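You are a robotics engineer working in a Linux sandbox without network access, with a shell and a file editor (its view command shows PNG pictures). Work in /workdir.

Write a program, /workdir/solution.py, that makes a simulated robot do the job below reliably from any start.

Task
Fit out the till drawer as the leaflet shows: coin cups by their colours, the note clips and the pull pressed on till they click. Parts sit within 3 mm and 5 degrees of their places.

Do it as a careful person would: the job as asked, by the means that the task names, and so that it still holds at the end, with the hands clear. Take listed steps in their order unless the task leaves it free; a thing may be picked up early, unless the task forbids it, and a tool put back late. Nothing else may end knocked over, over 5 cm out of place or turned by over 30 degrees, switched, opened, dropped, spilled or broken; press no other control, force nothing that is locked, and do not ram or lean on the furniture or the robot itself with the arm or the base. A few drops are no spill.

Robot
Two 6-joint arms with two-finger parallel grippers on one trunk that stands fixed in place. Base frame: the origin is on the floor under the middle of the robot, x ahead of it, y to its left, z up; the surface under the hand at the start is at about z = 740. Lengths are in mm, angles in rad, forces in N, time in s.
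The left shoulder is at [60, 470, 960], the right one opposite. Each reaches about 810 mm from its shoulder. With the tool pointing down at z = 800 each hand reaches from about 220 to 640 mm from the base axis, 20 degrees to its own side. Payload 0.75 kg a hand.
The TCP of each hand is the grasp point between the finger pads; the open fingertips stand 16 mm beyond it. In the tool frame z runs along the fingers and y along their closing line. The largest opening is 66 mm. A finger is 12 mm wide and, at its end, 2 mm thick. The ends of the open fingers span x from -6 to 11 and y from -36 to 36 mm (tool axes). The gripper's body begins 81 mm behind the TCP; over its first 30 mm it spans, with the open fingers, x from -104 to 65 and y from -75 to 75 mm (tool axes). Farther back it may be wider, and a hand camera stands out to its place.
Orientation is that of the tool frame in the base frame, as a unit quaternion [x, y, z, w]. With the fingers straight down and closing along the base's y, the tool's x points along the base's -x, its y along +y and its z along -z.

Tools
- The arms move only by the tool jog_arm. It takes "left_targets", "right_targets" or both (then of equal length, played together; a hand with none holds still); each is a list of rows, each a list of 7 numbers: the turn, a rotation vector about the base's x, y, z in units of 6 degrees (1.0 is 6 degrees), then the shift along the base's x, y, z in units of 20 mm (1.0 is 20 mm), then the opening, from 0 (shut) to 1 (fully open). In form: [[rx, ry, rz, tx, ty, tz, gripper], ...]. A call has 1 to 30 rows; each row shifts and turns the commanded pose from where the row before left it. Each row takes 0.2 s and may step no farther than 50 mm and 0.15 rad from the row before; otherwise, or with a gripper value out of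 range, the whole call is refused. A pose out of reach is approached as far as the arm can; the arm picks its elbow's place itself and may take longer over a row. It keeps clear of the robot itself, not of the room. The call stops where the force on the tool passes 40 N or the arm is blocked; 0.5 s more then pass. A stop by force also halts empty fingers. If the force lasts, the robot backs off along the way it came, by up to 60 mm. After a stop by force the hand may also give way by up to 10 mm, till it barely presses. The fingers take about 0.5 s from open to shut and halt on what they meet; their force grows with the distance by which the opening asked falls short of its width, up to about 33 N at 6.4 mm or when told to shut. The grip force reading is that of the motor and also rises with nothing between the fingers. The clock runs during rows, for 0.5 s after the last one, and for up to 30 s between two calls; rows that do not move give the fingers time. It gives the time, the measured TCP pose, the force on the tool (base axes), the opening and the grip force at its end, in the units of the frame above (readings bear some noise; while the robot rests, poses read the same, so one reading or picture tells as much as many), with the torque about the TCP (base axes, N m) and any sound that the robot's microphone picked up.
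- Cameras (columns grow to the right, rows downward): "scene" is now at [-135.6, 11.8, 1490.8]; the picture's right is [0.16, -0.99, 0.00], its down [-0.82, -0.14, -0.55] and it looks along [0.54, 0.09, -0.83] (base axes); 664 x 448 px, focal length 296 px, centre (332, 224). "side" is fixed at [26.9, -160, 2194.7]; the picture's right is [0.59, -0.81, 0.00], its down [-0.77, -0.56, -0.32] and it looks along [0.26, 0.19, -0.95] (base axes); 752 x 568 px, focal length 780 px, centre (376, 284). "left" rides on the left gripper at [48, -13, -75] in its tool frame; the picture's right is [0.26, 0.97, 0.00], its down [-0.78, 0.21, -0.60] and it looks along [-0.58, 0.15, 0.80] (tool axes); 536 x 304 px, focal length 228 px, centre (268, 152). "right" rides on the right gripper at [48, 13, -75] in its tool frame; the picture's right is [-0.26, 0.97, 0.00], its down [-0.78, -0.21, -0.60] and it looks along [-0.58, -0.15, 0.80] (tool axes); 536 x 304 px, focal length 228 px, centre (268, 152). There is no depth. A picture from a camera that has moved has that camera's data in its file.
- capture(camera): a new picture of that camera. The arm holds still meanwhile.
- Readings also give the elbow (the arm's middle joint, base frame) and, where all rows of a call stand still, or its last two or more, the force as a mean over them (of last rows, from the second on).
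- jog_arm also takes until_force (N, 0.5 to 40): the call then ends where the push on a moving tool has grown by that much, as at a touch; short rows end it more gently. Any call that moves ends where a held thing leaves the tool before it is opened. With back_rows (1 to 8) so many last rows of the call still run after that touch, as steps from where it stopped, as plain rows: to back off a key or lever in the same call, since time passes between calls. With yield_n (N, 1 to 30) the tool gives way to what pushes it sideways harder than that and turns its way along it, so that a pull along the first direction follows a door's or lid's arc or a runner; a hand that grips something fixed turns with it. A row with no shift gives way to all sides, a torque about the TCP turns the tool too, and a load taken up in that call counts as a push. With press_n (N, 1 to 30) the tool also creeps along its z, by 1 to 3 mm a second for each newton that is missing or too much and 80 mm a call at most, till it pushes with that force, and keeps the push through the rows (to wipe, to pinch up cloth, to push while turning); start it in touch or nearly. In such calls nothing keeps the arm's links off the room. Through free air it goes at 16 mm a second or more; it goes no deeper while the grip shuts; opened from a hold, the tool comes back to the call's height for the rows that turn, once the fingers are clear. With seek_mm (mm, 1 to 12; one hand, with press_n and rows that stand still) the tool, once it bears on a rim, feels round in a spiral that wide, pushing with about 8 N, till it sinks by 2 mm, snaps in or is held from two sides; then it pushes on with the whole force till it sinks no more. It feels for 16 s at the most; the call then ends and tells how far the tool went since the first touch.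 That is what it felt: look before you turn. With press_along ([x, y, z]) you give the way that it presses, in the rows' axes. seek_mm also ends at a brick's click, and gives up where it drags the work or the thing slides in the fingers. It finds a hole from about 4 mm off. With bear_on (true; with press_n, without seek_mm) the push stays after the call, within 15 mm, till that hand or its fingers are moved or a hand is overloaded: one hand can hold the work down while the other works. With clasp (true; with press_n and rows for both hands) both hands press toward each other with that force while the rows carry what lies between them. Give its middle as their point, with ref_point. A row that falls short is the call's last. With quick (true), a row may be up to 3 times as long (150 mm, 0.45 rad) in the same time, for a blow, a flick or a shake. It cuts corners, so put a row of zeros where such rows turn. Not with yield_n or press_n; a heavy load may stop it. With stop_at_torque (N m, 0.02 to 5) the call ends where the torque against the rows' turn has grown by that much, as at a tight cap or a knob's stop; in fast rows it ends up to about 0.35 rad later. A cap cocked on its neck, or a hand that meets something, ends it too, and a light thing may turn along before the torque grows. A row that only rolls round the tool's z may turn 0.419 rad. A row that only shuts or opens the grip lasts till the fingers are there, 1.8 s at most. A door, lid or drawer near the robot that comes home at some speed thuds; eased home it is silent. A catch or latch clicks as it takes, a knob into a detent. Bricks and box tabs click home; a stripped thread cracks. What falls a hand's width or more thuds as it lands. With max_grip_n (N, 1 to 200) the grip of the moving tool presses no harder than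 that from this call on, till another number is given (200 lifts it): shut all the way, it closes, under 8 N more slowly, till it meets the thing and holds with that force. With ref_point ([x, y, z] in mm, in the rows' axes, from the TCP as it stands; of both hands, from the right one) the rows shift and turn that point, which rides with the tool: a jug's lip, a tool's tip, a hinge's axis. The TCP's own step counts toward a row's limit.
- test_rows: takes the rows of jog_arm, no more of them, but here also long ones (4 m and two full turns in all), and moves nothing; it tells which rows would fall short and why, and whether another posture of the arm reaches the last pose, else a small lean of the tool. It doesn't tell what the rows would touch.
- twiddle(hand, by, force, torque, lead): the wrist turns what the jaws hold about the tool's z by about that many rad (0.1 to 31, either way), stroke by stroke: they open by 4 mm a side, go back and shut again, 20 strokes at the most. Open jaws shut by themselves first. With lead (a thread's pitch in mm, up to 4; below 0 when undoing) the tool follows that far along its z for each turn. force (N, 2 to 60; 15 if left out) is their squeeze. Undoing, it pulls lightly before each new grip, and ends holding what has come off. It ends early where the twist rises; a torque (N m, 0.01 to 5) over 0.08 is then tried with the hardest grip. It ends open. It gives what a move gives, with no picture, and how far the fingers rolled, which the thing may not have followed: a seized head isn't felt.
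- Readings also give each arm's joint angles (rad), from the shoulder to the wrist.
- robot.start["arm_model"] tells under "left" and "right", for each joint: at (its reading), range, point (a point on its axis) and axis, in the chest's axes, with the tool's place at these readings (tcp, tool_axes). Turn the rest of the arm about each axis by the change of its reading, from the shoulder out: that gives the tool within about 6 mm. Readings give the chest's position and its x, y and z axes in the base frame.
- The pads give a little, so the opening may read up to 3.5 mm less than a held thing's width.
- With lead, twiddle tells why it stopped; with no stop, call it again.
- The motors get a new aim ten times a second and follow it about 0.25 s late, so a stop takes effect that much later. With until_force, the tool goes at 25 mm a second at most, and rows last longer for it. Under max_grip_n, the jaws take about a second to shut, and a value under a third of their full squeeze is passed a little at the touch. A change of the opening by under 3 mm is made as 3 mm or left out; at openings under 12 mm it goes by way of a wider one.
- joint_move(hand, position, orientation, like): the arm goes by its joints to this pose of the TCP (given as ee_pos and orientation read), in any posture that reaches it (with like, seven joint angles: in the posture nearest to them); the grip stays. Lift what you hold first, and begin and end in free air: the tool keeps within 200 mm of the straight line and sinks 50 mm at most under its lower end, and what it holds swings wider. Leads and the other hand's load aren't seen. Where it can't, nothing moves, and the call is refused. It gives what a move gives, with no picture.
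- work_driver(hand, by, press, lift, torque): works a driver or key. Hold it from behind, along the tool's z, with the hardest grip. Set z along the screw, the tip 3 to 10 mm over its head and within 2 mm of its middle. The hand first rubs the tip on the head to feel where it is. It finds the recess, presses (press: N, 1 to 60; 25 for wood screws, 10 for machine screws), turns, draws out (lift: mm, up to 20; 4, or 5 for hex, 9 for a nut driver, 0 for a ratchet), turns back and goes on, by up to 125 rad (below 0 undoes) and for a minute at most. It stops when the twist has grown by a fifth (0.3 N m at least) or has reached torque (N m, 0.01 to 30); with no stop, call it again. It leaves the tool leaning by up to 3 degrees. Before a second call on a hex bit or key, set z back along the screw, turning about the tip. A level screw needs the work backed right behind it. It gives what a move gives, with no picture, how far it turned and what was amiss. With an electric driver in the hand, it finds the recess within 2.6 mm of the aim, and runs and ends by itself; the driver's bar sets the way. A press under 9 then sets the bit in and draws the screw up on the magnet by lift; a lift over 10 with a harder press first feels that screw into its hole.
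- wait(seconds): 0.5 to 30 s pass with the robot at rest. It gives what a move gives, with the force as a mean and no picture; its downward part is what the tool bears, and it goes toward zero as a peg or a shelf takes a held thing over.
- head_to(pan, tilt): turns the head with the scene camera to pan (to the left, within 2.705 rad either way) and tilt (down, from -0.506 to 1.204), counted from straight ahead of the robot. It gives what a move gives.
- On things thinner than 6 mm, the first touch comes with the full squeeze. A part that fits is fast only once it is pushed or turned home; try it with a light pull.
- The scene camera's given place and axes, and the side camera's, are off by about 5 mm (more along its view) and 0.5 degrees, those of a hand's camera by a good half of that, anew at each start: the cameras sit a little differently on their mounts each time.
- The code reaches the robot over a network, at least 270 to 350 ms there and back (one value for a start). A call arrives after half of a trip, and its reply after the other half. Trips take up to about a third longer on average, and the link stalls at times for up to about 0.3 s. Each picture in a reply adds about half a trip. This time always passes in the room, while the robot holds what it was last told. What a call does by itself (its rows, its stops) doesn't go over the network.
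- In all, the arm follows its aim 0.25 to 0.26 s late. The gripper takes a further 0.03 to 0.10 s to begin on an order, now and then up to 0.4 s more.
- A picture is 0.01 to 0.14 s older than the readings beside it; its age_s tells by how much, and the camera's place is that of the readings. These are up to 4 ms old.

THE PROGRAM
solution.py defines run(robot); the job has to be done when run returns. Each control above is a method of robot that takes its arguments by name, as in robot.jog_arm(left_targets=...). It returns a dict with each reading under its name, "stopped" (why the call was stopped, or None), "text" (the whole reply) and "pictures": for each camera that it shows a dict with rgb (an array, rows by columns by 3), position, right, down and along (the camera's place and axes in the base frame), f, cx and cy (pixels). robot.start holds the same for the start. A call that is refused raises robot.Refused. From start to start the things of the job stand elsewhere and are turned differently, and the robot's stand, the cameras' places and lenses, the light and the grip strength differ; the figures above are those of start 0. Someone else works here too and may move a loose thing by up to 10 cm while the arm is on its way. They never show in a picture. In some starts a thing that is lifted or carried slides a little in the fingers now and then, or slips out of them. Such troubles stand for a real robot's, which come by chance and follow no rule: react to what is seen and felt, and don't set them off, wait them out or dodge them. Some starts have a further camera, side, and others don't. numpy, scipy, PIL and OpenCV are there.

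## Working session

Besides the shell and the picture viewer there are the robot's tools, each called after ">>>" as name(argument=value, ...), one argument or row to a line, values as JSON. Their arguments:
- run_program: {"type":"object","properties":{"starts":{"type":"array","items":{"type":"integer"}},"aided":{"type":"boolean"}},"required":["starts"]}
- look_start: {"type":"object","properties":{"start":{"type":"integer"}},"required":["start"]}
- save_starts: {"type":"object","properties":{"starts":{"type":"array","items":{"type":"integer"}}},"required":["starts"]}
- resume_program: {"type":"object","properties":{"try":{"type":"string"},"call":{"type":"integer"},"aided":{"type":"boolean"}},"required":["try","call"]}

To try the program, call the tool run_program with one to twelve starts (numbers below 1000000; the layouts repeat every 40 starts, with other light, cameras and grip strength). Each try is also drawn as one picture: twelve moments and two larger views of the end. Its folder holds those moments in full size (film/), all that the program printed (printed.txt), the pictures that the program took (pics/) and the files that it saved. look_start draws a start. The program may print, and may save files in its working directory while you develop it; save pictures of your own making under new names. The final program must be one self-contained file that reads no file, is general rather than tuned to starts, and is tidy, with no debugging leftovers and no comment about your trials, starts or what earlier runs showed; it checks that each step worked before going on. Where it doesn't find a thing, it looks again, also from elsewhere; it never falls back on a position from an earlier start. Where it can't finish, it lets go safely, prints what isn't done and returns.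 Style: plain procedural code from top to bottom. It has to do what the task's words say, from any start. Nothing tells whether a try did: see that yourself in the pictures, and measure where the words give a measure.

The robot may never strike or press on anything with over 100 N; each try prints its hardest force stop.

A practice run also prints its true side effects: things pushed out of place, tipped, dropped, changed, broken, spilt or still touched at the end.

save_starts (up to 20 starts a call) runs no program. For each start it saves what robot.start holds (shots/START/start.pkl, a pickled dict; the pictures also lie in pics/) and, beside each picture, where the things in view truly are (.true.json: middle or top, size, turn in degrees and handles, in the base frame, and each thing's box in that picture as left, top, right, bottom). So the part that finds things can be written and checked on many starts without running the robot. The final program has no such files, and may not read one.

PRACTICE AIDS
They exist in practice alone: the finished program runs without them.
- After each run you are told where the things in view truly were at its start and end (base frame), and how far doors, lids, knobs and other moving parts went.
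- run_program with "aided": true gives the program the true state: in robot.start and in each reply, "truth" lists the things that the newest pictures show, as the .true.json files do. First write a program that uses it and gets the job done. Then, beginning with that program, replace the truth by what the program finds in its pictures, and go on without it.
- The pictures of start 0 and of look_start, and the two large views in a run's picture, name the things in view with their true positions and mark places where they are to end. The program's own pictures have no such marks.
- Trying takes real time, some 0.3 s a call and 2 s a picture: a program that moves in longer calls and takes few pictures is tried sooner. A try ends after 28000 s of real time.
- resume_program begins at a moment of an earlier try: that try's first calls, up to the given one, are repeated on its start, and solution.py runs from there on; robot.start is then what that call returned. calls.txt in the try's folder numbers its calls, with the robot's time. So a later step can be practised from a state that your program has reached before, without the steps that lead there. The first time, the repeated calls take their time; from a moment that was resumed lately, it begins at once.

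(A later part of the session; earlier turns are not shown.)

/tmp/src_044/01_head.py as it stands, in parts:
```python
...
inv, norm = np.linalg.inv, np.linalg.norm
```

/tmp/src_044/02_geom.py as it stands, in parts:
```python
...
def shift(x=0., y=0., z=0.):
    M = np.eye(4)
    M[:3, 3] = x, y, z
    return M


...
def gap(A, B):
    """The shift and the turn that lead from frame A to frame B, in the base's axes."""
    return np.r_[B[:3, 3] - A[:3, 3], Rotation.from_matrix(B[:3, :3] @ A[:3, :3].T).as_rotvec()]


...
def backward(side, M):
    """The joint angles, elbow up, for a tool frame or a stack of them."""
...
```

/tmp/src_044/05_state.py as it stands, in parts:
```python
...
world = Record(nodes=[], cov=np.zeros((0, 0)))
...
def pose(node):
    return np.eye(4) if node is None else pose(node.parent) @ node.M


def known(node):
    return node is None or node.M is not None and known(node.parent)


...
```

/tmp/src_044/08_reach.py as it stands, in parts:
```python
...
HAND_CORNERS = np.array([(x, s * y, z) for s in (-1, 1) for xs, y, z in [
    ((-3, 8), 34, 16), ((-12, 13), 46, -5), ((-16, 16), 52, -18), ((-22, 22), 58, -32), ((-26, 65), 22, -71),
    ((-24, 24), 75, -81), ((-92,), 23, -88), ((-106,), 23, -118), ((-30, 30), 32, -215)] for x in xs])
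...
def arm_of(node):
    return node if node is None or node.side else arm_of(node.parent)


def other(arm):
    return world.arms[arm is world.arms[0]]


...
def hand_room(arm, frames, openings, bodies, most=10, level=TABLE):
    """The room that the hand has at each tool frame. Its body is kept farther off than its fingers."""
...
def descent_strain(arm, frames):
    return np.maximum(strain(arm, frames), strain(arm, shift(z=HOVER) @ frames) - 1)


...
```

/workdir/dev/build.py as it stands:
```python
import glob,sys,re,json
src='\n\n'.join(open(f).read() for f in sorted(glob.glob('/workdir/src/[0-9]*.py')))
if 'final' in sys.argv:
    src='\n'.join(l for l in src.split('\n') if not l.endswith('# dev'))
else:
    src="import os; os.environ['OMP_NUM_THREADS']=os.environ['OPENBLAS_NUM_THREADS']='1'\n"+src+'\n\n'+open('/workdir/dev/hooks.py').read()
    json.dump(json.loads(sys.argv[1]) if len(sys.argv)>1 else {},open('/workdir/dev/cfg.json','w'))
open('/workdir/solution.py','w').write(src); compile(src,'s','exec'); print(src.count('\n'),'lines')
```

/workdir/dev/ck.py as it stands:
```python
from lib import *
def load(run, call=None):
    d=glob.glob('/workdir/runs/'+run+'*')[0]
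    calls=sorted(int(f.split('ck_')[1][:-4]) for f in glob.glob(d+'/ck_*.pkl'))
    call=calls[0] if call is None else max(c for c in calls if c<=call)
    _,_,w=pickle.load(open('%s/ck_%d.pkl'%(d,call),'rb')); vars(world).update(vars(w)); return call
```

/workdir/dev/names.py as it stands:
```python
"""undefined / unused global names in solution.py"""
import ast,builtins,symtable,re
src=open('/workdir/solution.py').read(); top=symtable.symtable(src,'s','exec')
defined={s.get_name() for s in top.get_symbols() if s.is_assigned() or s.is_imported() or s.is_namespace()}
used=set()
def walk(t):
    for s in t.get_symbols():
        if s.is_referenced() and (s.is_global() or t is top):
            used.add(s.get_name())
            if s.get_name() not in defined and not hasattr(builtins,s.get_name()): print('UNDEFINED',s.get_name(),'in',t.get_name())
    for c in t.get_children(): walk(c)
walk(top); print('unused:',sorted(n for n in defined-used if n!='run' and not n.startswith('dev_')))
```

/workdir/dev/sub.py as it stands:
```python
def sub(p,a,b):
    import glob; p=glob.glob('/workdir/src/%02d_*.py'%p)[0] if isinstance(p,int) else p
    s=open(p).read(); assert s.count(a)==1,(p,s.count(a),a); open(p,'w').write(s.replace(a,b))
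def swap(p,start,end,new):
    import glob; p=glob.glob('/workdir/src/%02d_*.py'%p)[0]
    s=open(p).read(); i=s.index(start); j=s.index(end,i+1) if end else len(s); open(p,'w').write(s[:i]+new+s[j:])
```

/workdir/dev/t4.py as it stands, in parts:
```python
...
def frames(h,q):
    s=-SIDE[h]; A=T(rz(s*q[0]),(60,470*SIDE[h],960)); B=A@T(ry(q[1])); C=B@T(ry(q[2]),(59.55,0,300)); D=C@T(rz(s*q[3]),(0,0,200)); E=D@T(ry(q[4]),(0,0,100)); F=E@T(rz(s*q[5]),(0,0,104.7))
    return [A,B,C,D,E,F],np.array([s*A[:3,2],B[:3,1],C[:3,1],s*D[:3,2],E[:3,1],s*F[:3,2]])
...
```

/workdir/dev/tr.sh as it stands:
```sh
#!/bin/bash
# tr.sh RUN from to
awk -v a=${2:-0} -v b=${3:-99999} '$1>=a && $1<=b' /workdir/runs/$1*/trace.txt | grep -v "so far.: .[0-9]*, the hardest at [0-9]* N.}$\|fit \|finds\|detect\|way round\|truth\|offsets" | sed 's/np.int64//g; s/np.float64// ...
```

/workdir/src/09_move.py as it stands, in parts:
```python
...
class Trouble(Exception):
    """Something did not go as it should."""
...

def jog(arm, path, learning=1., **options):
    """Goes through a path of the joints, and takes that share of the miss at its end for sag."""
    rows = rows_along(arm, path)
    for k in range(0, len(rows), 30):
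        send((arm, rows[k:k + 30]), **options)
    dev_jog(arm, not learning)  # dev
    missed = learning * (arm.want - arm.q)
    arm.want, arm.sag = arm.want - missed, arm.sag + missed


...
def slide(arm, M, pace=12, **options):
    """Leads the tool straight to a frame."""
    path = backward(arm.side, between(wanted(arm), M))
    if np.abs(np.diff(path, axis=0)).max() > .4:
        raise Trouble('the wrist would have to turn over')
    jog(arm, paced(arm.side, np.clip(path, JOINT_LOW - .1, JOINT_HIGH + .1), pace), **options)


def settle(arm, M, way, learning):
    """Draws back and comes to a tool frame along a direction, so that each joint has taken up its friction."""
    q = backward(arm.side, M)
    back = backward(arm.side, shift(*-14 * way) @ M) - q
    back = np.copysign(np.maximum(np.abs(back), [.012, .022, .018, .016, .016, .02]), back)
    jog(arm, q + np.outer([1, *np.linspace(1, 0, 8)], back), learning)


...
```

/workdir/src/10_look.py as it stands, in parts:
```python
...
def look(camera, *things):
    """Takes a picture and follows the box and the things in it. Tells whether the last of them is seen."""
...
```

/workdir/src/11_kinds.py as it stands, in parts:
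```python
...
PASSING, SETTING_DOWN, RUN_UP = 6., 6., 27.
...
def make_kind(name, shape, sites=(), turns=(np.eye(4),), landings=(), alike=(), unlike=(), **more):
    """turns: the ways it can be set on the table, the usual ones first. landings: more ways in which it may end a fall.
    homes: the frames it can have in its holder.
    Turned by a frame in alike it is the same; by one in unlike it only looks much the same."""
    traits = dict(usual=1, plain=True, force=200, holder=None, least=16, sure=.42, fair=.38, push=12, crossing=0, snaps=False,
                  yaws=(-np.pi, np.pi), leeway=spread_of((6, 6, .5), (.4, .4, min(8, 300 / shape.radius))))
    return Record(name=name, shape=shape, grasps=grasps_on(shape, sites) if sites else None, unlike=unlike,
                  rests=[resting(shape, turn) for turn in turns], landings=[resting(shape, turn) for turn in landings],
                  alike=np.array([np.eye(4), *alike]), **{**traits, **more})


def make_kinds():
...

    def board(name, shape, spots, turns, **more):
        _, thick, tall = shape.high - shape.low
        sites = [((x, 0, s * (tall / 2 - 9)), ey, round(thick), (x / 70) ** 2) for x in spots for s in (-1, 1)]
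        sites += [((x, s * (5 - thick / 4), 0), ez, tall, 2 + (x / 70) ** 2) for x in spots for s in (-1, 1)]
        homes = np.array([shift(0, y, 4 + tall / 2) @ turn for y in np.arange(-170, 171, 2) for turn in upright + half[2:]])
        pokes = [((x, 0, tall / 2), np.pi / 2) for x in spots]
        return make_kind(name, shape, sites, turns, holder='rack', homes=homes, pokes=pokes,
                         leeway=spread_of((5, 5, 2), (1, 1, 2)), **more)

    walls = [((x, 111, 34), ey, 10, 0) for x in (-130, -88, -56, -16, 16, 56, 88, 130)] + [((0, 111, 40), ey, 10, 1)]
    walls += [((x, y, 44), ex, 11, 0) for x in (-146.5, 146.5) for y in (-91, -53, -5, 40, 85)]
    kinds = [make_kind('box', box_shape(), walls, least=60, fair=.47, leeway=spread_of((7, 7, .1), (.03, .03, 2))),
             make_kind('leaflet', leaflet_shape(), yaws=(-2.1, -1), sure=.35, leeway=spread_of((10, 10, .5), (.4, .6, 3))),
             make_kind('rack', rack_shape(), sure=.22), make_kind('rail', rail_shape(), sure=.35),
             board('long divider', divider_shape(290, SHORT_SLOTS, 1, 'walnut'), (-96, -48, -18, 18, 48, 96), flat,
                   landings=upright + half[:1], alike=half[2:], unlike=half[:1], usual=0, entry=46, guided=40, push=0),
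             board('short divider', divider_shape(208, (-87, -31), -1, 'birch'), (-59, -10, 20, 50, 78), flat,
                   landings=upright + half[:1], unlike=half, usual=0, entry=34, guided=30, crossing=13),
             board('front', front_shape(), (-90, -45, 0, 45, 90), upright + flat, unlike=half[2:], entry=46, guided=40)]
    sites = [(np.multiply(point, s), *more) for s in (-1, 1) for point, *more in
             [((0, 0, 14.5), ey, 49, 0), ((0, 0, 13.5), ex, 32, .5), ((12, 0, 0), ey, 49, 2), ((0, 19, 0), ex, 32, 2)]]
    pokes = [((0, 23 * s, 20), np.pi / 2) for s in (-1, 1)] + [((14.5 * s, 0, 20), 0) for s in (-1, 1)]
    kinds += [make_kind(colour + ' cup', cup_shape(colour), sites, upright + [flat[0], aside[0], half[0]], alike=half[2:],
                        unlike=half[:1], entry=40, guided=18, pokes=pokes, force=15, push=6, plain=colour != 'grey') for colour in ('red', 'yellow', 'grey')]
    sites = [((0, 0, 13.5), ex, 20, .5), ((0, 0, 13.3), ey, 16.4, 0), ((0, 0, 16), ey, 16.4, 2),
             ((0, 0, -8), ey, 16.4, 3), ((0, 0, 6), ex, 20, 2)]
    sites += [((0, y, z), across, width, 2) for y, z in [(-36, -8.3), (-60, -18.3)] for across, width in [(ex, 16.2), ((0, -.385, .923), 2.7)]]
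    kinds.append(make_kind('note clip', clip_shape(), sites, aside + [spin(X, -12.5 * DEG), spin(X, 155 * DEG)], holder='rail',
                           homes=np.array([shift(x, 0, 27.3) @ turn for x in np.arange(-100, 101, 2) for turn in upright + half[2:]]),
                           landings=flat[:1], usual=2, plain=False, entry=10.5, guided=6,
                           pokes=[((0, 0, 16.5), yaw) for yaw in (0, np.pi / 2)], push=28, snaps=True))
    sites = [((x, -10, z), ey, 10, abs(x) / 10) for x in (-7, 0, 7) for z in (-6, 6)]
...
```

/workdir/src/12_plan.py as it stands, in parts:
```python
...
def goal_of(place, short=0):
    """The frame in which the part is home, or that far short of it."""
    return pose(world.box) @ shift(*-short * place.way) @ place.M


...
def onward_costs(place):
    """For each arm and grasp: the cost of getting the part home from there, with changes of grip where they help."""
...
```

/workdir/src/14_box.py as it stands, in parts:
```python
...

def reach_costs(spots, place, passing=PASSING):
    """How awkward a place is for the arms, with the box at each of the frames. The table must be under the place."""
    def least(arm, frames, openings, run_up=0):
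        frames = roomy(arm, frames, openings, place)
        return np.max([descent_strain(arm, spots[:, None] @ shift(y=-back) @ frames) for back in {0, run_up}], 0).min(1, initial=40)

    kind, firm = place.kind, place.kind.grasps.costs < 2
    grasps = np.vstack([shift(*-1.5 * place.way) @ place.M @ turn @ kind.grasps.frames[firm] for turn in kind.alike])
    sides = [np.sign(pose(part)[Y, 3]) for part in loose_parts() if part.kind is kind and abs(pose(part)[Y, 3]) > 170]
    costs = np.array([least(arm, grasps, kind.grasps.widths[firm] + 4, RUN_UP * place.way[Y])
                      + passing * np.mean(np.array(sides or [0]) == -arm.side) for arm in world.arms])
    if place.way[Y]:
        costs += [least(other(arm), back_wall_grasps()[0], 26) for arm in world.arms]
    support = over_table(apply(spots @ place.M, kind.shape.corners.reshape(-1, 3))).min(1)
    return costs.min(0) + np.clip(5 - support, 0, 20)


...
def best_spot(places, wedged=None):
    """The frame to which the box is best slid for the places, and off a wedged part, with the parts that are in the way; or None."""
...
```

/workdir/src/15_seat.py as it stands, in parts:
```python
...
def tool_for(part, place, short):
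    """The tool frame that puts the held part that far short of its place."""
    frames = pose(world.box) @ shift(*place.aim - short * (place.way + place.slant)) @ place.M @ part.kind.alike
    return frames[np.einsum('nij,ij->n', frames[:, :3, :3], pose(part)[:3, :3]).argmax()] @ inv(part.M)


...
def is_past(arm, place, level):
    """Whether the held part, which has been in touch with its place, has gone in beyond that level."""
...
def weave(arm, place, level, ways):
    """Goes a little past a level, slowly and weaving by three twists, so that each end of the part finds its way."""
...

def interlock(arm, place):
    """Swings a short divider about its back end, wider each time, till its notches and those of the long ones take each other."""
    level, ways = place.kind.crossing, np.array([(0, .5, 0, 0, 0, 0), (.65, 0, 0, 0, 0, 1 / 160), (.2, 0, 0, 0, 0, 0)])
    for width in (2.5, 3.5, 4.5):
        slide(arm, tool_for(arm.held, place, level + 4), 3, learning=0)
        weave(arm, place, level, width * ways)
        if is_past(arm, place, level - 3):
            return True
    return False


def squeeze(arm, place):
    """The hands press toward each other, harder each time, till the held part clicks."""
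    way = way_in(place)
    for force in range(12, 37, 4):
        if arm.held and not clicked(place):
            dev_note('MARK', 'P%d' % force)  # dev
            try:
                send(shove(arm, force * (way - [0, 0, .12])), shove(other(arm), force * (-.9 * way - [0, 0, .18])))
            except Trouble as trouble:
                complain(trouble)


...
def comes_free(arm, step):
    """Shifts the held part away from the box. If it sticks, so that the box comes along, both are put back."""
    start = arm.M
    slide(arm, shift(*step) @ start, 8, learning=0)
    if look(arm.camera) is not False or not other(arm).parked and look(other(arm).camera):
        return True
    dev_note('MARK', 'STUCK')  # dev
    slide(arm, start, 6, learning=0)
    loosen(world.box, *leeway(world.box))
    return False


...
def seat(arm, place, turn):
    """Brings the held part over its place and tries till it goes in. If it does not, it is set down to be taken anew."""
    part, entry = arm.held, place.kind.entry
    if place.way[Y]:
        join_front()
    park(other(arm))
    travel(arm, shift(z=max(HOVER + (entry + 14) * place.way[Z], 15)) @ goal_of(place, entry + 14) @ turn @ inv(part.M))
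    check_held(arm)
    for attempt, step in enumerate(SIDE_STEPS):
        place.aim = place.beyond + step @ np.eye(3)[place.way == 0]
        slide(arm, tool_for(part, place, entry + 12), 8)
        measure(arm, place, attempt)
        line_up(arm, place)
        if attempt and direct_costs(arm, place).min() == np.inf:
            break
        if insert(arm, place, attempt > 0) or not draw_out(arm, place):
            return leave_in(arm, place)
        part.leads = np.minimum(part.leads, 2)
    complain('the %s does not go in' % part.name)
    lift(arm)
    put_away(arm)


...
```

View /workdir/v/m.png

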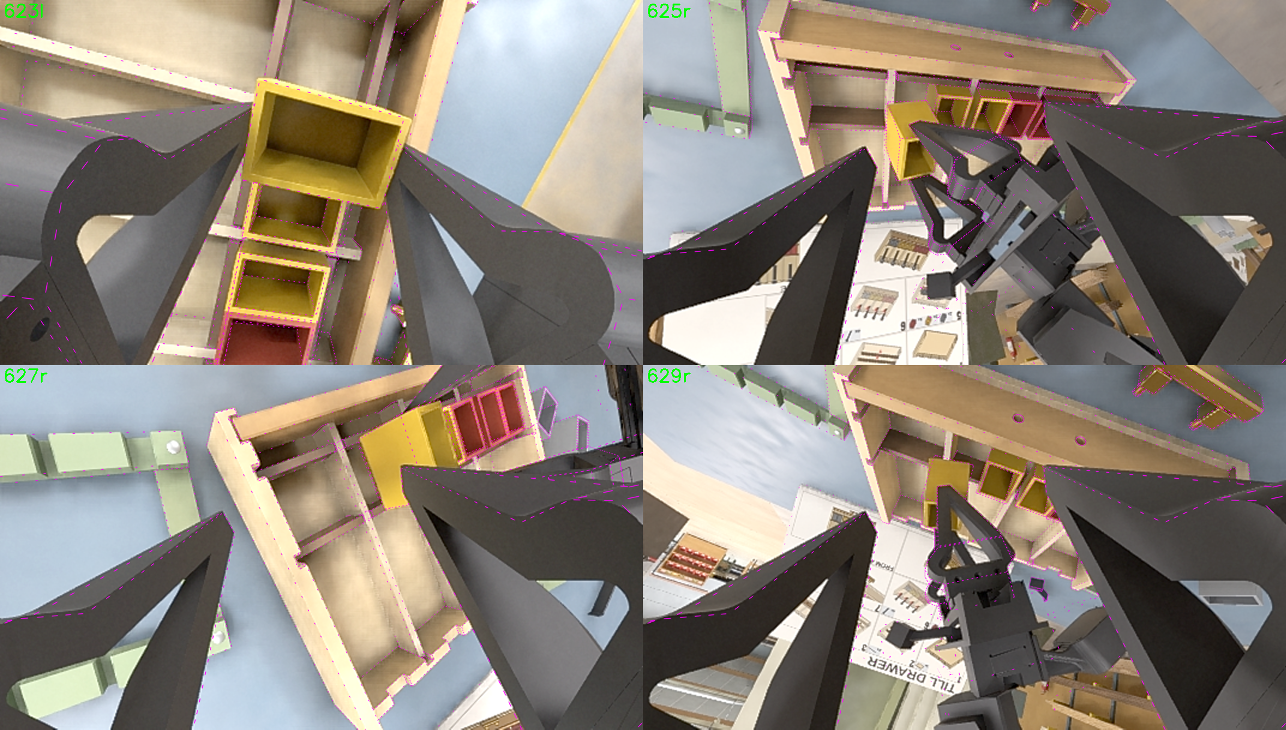

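```bash
cd /workdir/dev && awk '$1>=590 && $1<=700' ../runs/046_start126/trace.txt | grep "way round" | head -20; awk '$1>=623 && $1<=630' ../runs/046_start126/trace.txt | grep "cup\|doubt" | cut -c1-100; grep -h "way round.*cup" ../runs/046*/trace.txt | sed 's/.*cup \[\([^]]*\)\].*/\1/' | python3 -c "
import sys,numpy as np
v=np.array([float(x) for x in sys.stdin]); print(len(v),np.percentile(v,[0,1,5,10,25,50,75]))"
```

```text
593 1185   way round yellow cup [9.8] [15.5]
623 1252   way round yellow cup [-9.] [-7.]
623 1252   way round yellow cup [8.8] [8.8]
625 1257   way round yellow cup [-3.6] [5.3]
627 1261   way round yellow cup [10.2] [15.4]
684 1390   way round yellow cup [0.] [0.]
686 1394   way round yellow cup [4.2] [4.2]
690 1401   way round yellow cup [-2.7] [1.4]
694 1409   way round yellow cup [-1.8] [0.6]
696 1415   way round yellow cup [0.] [1.6]
698 1418   way round yellow cup [3.9] [5.5]
623 1252     fit l yellow cup  n146 s0.40 w0.36 u0 d0.1 
623 1252     fit l yellow cup again n146 s0.42 w0.38 u1 d0.3 
623 1252     fit l yellow cup again n131 s0.48 w0.40 u4 d5.6 
623 1252   way round yellow cup [-9.] [-7.]
623 1252     fit l yellow cup  n47 s0.68 w0.52 u1 d0.2 
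623 1252   way round yellow cup [8.8] [8.8]
623 1252 doubt 0.83
625 1257     fit r yellow cup  n71 s0.40 w0.32 u3 d1.2 BAD
625 1257     fit r yellow cup again n72 s0.41 w0.34 u2 d1.3 BAD
625 1257     fit r yellow cup again n71 s0.57 w0.54 u2 d4.7 
625 1257   way round yellow cup [-3.6] [5.3]
625 1257 doubt 0.76
627 1261     fit r yellow cup  n52 s0.48 w0.22 u1 d0.6 BAD
627 1261     fit r yellow cup again n52 s0.50 w0.24 u0 d0.6 BAD
627 1261     fit r yellow cup again n62 s0.57 w0.37 u3 d1.6 
627 1261   way round yellow cup [10.2] [15.4]
627 1261 doubt 1.61
629 1267     fit r yellow cup  n59 s0.41 w0.35 u12 d1.3 BAD
629 1267     fit r yellow cup again n54 s0.60 w0.58 u12 d1.6 
174 [-9.    -4.853 -0.135  0.     3.45  11.25  16.075]
```

```bash
cd /workdir/dev && ./tr.sh 046_start133 289 360 | grep  "aim\|height\|since\|pressed\|pick"; python3 st.py 046 2 3 4 | cut -c1-100 | awk '{printf "%s | ", $0; if (NR%2==0) print ""}' | sed 's/@[0-9]* //g; s/R([^)]*)//g'; python3 st.py 046 7 9 11 13 | sed 's/@[0-9]* //g; s/[LR]49 //g; s/R([^)]*)//g' | cut -c1-40 | awk '{printf "%s | ", $0; if (NR%4==0) print ""}'
```

```text
289 569 pick cost 1.31 ['short divider', 'right'] [(158), 13]
309 610 aim [-0.22  1.14 36.21] [ 0.53  1.4  38.1 ]
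312 614 aim [-0.66 -1.38 35.98] [-0.1  -1.28 36.63]
314 618 aim [-1.11 -1.18 35.72] [-0.94 -1.1  36.37]
316 621 aim [-0.04 -0.41 36.38] [ 0.02 -0.41 36.39]
319 636 pressed 25.71 [-5.5, -3.9, 2.0]
321 636 height [ 0.1   2.97 22.62] [ 0.37  3.45 26.23]
325 653 pressed 10.55 [-5.2, -5.1, 6.5]
327 653 height [-0.19  6.91  3.5 ] [ 0.6   8.98 16.71]
331 672 pressed 11.52 [-4.2, -4.2, 6.2]
333 672 height [0.28 2.39 5.84] [ 2.38  3.9  15.65]
337 690 pressed 10.7 [-5.0, -4.1, 7.0]
339 690 height [0.55 5.71 1.79] [ 1.18  8.7  19.66]
341 694 pressed 58.4 None
343 694 height [ 1.28  4.9  39.15] [ 1.96  8.17 58.35]
355 710 aim [-0.34 -2.05 36.01] [ 0.5  -2.01 36.18]
358 714 aim [-0.76  0.52 36.96] [-0.4   0.67 38.08]
124 2 R6 L6 a4 27/29 4/6 -0/0  | 124 3 R6 a3 22/29 5/9 -1/-1  | 
124 4 R6 a4 24/25 4/4 -0/-0  | 125 2 R6 L6 a3 25/25 2/4 -1/1  | 
125 3 R6 a3 16/28 2/5 1/2  | 125 4 R6 a1 26/26 3/3 -0/0  | 
126 2 R6 a2 24/28 2/8 -1/0  | 126 3 R6 a2 22/24 2/4 -0/-0  | 
126 4 R6 a4 25/26 2/2 -1/0  | 127 2 R6 L6 a4 25/27 5/6 -1/0  | 
127 3 R6 [247]!a part slipped out of the! c R6 L6 a4 25/26 1/5 -2/-1  | 127 4 [338]!the short divider is not where! c R6 a1 24/24 1/2 -0/-0  | 
128 2 R6 a4 19/29 2/4 -1/1  | 128 3 R6 a2 23/23 -0/1 -0/-0  | 
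128 4 R6 a3 25/26 4/5 -1/-0  | 129 2 R6 a3 23/23 5/5 -0/0  | 
129 3 R6 a3 20/22 1/3 -2/-0  | 129 4 R6 a4 24/24 2/4 -2/0  | 
130 2 R6 a1 22/23 3/4 -0/-0  | 130 3 R6 a3 25/25 3/5 -0/-0  | 
130 4 R6 a3 25/26 2/5 -0/1  | 131 2 R6 L6 a5 25/26 2/4 -1/0  | 
131 3 R6 a4 24/26 2/2 -0/0  | 131 4 R6 a3 21/22 3/4 -1/0  | 
132 2 R6 a3 25/25 -1/3 -1/-0  | 132 3 R6 a5 23/23 4/5 -1/-0  | 
132 4 R6 a2 21/22 1/3 -1/-1  | 133 2 R6 a2 24/24 3/4 -1/-0  | 
133 3 R6 [242]!a part slipped out of the! c R6 a2 26/26 2/3 1/1  | 133 4 R6 a4 23/26 4/17 6/16 2/20 39/58 a2 [358]!the short divider does not go! [359]!no free sp | 
124 7 a3 -0/0  | 124 9 a3 -0/1  | 124 11 a5 -1/-0  | 124 13 a1 1/1  | 
125 7 a2 35/35 -1/2  | 125 9 a3 -1/-0  | 125 11 L32=32.0 a3 0/1   | 125 13 L32 a4 1/1  | 
126 7 a2 29/29 20/26 50/56 a2 [467]!the  | 126 9 a2 -0/0  | 126 11 a2 24/25 16/20 41/45 45/48 [630]! | 127 7 a3 -1/0  | 
127 9 a4 -1/-0  | 127 11 a3 0/0   | 127 13 a3 0/0  | 128 7 a3 0/1  | 
128 9 a1 -1/-1  | 128 11 a2 14/17   | 128 13 a3 32/33 -1/1  | 129 7 a1 -0/-0  | 
129 9 a2 -0/0  | 129 11 a1 25/25 18/28 42/51 45/54 a2 [55 | 129 13 a3 32/32 -0/1  | 130 7 a3 -0/0  | 
130 9 a3 -0/1  | 130 11 R49=49.4 a5 2/9  | 130 13 a1 -0/0  | 131 7 a1 0/1  | 
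131 9 a2 -0/0  | 131 11 a2 0/1   | 131 13 a6 1/1  | 132 7 a2 5/5  | 
132 9 a2 32/33 21/22 49/50 a4 31/32 26/2 | 132 11 a2 -1/0  | 132 13 a3 -0/-0  | 133 7 a1 -1/-0  | 
133 9 a2 0/0  | 133 11 a2 9/10  | 133 13 a2 0/1  | 
```

```bash
cd /workdir/dev && python3 - <<'E'
from sub import *
swap(15,'def interlock(arm, place):','def squeeze(arm, place):','''def interlock(arm, place):
    """Weaves where the part meets the dividers, wider each time, till they take it."""
    level, ways = place.kind.crossing
    for width in (2.5, 3.5, 4.5):
        slide(arm, tool_for(arm.held, place, level + 4), 3, learning=0)
        weave(arm, place, level, width * np.array(ways))
        if is_past(arm, place, level - 3):
            return True
    return False


''')
sub(11,"crossing=0, snaps","crossing=None, snaps")
sub(11,"entry=34, guided=30, crossing=13)","entry=34, guided=30, crossing=(13, swing))")
sub(11,'''    def board(name,''','''    swing = [(0, .5, 0, 0, 0, 0), (.65, 0, 0, 0, 0, 1 / 160), (.2, 0, 0, 0, 0, 0)]
    sway = [(.6, 0, 0, 0, 0, 0), (0, .5, 0, 0, 0, 0), (0, 0, 0, 0, 0, .003)]

    def board(name,''')
sub(11,'''                        unlike=half[:1], entry=40, guided=18, pokes=pokes, force=15, push=6, plain=colour != 'grey') for colour in ('red', 'yellow', 'grey')]''',
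'''                        unlike=half[:1], entry=40, guided=22, crossing=(26, sway), pokes=pokes, force=15, push=6, plain=colour != 'grey')
              for colour in ('red', 'yellow', 'grey')]''')
sub(11,'''    homes: the frames it can have in its holder.
''','''    homes: the frames it can have in its holder. crossing: how high it meets the dividers, and the twists to weave by there.
''')
sub(15,'''        part.leads = np.minimum(part.leads, 2)
''','''        if part.kind.holder:
            part.leads = np.minimum(part.leads, 2)
''')
sub(9,'''    q = backward(arm.side, M)
    back =''','''    if norm(gap(arm.M, M) * [1, 1, 1, 150, 150, 150]) > 80:
        raise Trouble('the hand is too far from where it should be')
    q = backward(arm.side, M)
    back =''')
sub(9,'''def jog(arm, path, learning=1., **options):
    """Goes through a path of the joints, and takes that share of the miss at its end for sag."""
''','''def learn_sag(arm, share):
    """Takes that share of the joints' miss for sag."""
    missed = share * (arm.want - arm.q)
    arm.want, arm.sag = arm.want - missed, arm.sag + missed


def jog(arm, path, learning=1., **options):
    """Goes through a path of the joints."""
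''')
sub(9,'''    missed = learning * (arm.want - arm.q)
    arm.want, arm.sag = arm.want - missed, arm.sag + missed
''','''    learn_sag(arm, learning)
''')
sub(15,'''look(other(arm).camera):
        return True
''','''look(other(arm).camera):
        learn_sag(arm, 1)
        return True
''')
E
cat > t83.py <<'E'
from ck import *
load('046_start128',869); place=world.places[17]; arm=world.arms[1]
g=place.kind.grasps; firm=g.costs<2
fr=goal_of(place,1.5)@g.frames[firm]; s=descent_strain(arm,fr); k=s.argmin()
for n in world.nodes:
    if n.shape is not None and known(n) and arm_of(n) is None:
        r=hand_room(arm,fr[s<np.inf],g.widths[firm][s<np.inf]+4,[(n.shape,pose(n))],5)
        if r.min()<1: print(n.name,r.round(1),(inv(pose(world.box))@pose(n))[:3,3].round(1))
print(s[s<np.inf].round(1))
E
python3 t83.py;  ./tr.sh 046_start128 850 870 250| uniq -f2| head -8
```

```text
platform [  5.    5.    5.    5.    5.    5.    5.    5.  -26.4   5.    5.    5.    5.    5.    5.    5.    5.  -26.5   5. ] [-116.8 -402.8 -739.5]
box [  3.    2.8   2.4   2.    2.2   1.7  -2.1   1.7 -26.4   5.    5.    5.    5.    4.2   5.   -2.9   0.9 -26.5  -3.3] [0. 0. 0.]
leaflet [ -6.6  -5.8  -0.8  -1.   -1.   -0.8  -3.   -2.1 -26.4  -6.7  -6.3  -6.7  -6.7  -6.8  -6.8  -6.6  -6.7 -26.5  -5. ] [  8.2 218.5  -0.2]
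rail [  5.    5.    5.    5.    5.    5.    5.    5.  -26.4   5.    5.    5.    5.    5.    5.    5.    5.  -26.5   5. ] [-271.1  183.5    0.3]
rack [  5.    5.    5.    5.    5.    5.    5.    5.  -26.4   5.    5.    5.    5.    5.    5.    5.    5.  -26.5   5. ] [299.4 -94.    0.4]
long divider [  5.    5.    5.    5.    5.    5.   -8.4   5.  -26.4   5.    5.    5.    5.    5.    5.    5.    5.  -26.5   5. ] [  0.2 -24.9  21.6]
long divider [  5.    5.    5.    5.    5.    5.    5.    5.  -26.4   5.    5.    5.    5.    5.    5.    5.    5.  -26.5   5. ] [  0.2 -80.9  21.7]
short divider [  5.    5.    5.    5.    5.    5.    5.    5.  -26.4   5.    5.    5.    5.    5.    5.    5.    5.  -26.5   5. ] [-71.4   6.1  20.8]
short divider [  5.    5.    5.    5.    5.    5.    3.6  -0.  -26.4   5.    5.    5.    5.    5.    5.    5.    5.  -26.5   5. ] [71.8  6.  20.9]
short divider [  5.    5.    5.    5.    5.    5.    5.    5.  -26.4   5.    5.    5.    5.    5.    5.    5.    5.  -26.5   5. ] [ 0.   5.9 20.8]
front [  5.    5.    5.    5.    5.    5.    5.    5.  -26.4   5.    5.    5.    5.    5.    5.    5.    5.  -26.5   5. ] [  -0.  -105.1   31.8]
red cup [  5.    5.    5.    5.    5.    5.    5.    5.  -26.4   5.    5.    5.    5.    5.    5.    5.    5.  -26.5   5. ] [-92.1 -53.2  28.1]
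red cup [  5.    5.    5.    5.    5.    5.    5.    5.  -26.4   5.    5.    5.    5.    5.    5.    5.    5.  -26.5   5. ] [-124.5  -53.4   28.8]
red cup [  5.    5.    5.    5.    5.    5.    5.    5.  -26.4   5.    5.    5.    5.    5.    5.    5.    5.  -26.5   5. ] [-52.6 -53.3  28.8]
yellow cup [  5.    5.    5.    5.    5.    5.    5.    5.  -26.4   5.    5.    5.    5.    5.    5.    5.    5.  -26.5   5. ] [ 52.2 -52.8  28.4]
yellow cup [  5.    5.    5.    5.    5.    5.    5.    5.  -26.4   5.    5.    5.    5.    5.    5.    5.    5.  -26.5   5. ] [ 19.4 -53.   27.8]
yellow cup [  5.    5.    5.    5.    5.    5.    5.    5.  -26.4   5.    5.    5.    5.    5.    5.    5.    5.  -26.5   5. ] [-20.2 -52.6  28.3]
grey cup [  5.    5.    5.    5.    0.1   5.   -6.2   5.  -26.4   5.    5.    5.    5.    5.    5.    5.    5.  -26.5   5. ] [124.5 -53.6  28. ]
grey cup [  5.    5.    5.    5.    0.4   5.   -5.8   5.  -26.4   5.    5.    5.    5.    5.    5.    5.    5.  -26.5   5. ] [ 91.7 -52.9  28.4]
note clip [  5.    5.    5.    5.    5.    5.    5.    5.  -26.4   5.    5.    5.    5.    5.    5.    5.    5.  -26.5   5. ] [-35.9 111.   36.2]
note clip [  5.    5.    5.    5.    5.    5.    5.    5.  -26.4   5.    5.    5.    5.    5.    5.    5.    5.  -26.5   5. ] [ 36.6 110.9  36.6]
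note clip [  5.    5.    5.    5.    5.    5.    5.    5.  -26.4   5.    5.    5.    5.    5.    5.    5.    5.  -26.5   5. ] [-107.4  111.2   36.8]
note clip [  5.    5.    5.    5.    5.    5.    5.    5.  -26.4   5.    5.    5.    5.    5.    5.    5.    5.  -26.5   5. ] [-454.7  127.    10.2]
pull [  5.    5.    5.    5.    5.    5.    5.    5.  -26.4   5.    5.    5.    5.    5.    5.    5.    5.  -26.5   5. ] [338.3 107.9   9.4]
[0.5 0.2 0.8 0.6 1.4 1.5 2.  2.3 3.  1.7 1.8 0.9 1.  1.3 1.4 2.4 2.5 4.7 4.7]
850 1741 doubt 0.58
852 1744 aim [ 0.06  0.67 13.27] [ 0.3   1.01 13.96]
854 1747 aim [ 0.59  1.95 13.2 ] [ 1.11  2.21 13.65]
856 1750 aim [ 0.51  0.28 13.94] [ 0.72  0.34 14.05]
859 1765 pressed 2.04 [-8.2, 7.9, 3.0]
860 1765 height [ 0.74 -0.1   1.6 ] [ 1.46 -0.03  1.83]
861 1769 pressed 1.63 [-10.7, 10.8, 13.3]
862 1769 height [2.49 0.35 0.79] [3.99 0.67 1.53]
```

```bash
cd /workdir/dev && python3 - <<'E'
from sub import *
sub(14,'''def reach_costs(spots, place, passing=PASSING):''','''def clear_of_leaflet(frames):
    """At which tool frames the hand stays in front of the leaflet's plane."""
    leaflet = world.fixtures[0]
    plane = np.array([0, -.838, .545, 0]) @ inv(pose(leaflet)) @ frames if known(leaflet) else np.array([0, 0, 0, np.inf])
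    return (plane[..., :3] @ HAND_CORNERS.T).min(-1) + plane[..., 3] > 10


def reach_costs(spots, place, passing=PASSING):''')
sub(14,'''        return np.max([descent_strain(arm, spots[:, None] @ shift(y=-back) @ frames) for back in {0, run_up}], 0).min(1, initial=40)
''','''        strains = np.max([descent_strain(arm, spots[:, None] @ shift(y=-back) @ frames) for back in {0, run_up}], 0)
        return strains.min(1, initial=40, where=clear_of_leaflet(spots[:, None] @ frames))
''')
E
cat > t84.py <<'E'
from ck import *
import time
for run,call,k in [('046_start128',869,17),('046_start128',70,0),('046_start124',80,0)]:
    load(run,call); t=time.time()
    print(np.array([reach_costs(pose(world.box)[None],p,0)[0] for p in world.places[14:]]), [onward_costs(p).min().round(1) for p in world.places[14:]])
    r=best_spot(world.places[k:]); print(time.time()-t, pose(world.box)[:2,3], r and r[0][:2,3])
    if r:
        world.box.M=r[0]; print([onward_costs(p).min().round(1) for p in world.places[14:]])
E
python3 t84.py | sed 's/np.float64//g'
```

```text
[ 0.21  1.25  0.58 40.    0.66] [(1.4), (2.4), (2.7), (inf), (4.9)]Traceback (most recent call last):
  File "/workdir/dev/t84.py", line 6, in <module>
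    r=best_spot(world.places[k:]); print(time.time()-t, pose(world.box)[:2,3], r and r[0][:2,3])
  File "/workdir/src/14_box.py", line 80, in best_spot
    dev_note('box cost', costs[0], costs[best], goals[best][:2, 3], gap(start, goals[best])[5] / DEG, [t.name for t, b in blocked if b[best]])  # dev
    ^^^^^^^^
NameError: name 'dev_note' is not defined
```

```bash
cd /workdir/dev && sed -i 's/^import time/import time; best_spot.__globals__["dev_note"]=print/' t84.py && python3 t84.py | sed 's/np.float64//g'
```

```text
[ 0.21  1.25  0.58 40.    0.66] [(1.4), (2.4), (2.7), (inf), (4.9)]
box cost 220.65570822928566 13.089229919371315 [408.85 110.81] -5.228176935353042 []
0.5181043148040771 [416.67 -41.34] [408.85 110.81]
[(1.2), (1.3), (1.7), (1.4), (3.3)]
[ 1.65  4.16 40.   40.   40.01] [(2.5), (4.6), (inf), (inf), (inf)]
box cost 147.52288811430282 40.86609785085392 [410.25  12.53] -6.702780202539439 ['red cup', 'pull']
2.3140811920166016 [449.55 -57.13] [410.25  12.53]
[(1.5), (1.3), (0.6), (0.1), (0.8)]
[40.   40.   40.    1.49 40.17] [(inf), (inf), (6.3), (2.3), (inf)]
box cost 203.03692395696407 72.49435967115363 [480.7    2.48] -9.937910825537637 ['red cup', 'grey cup', 'note clip', 'pull']
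2.3546249866485596 [549.95 -39.2 ] [480.7    2.48]
[(2.2), (3.2), (1.9), (0.6), (4.4)]
```

```bash
cd /workdir && python3 dev/build.py '{"limit":700,"fails":1}' && cd dev && python3 names.py; rm -rf /tmp/src_047; cp -r ../src /tmp/src_047; df -h /workdir | tail -1
```

```text
2701 lines
unused: ['glob', 'sys']
/dev/vda        252G   16G   66G  19% /
```

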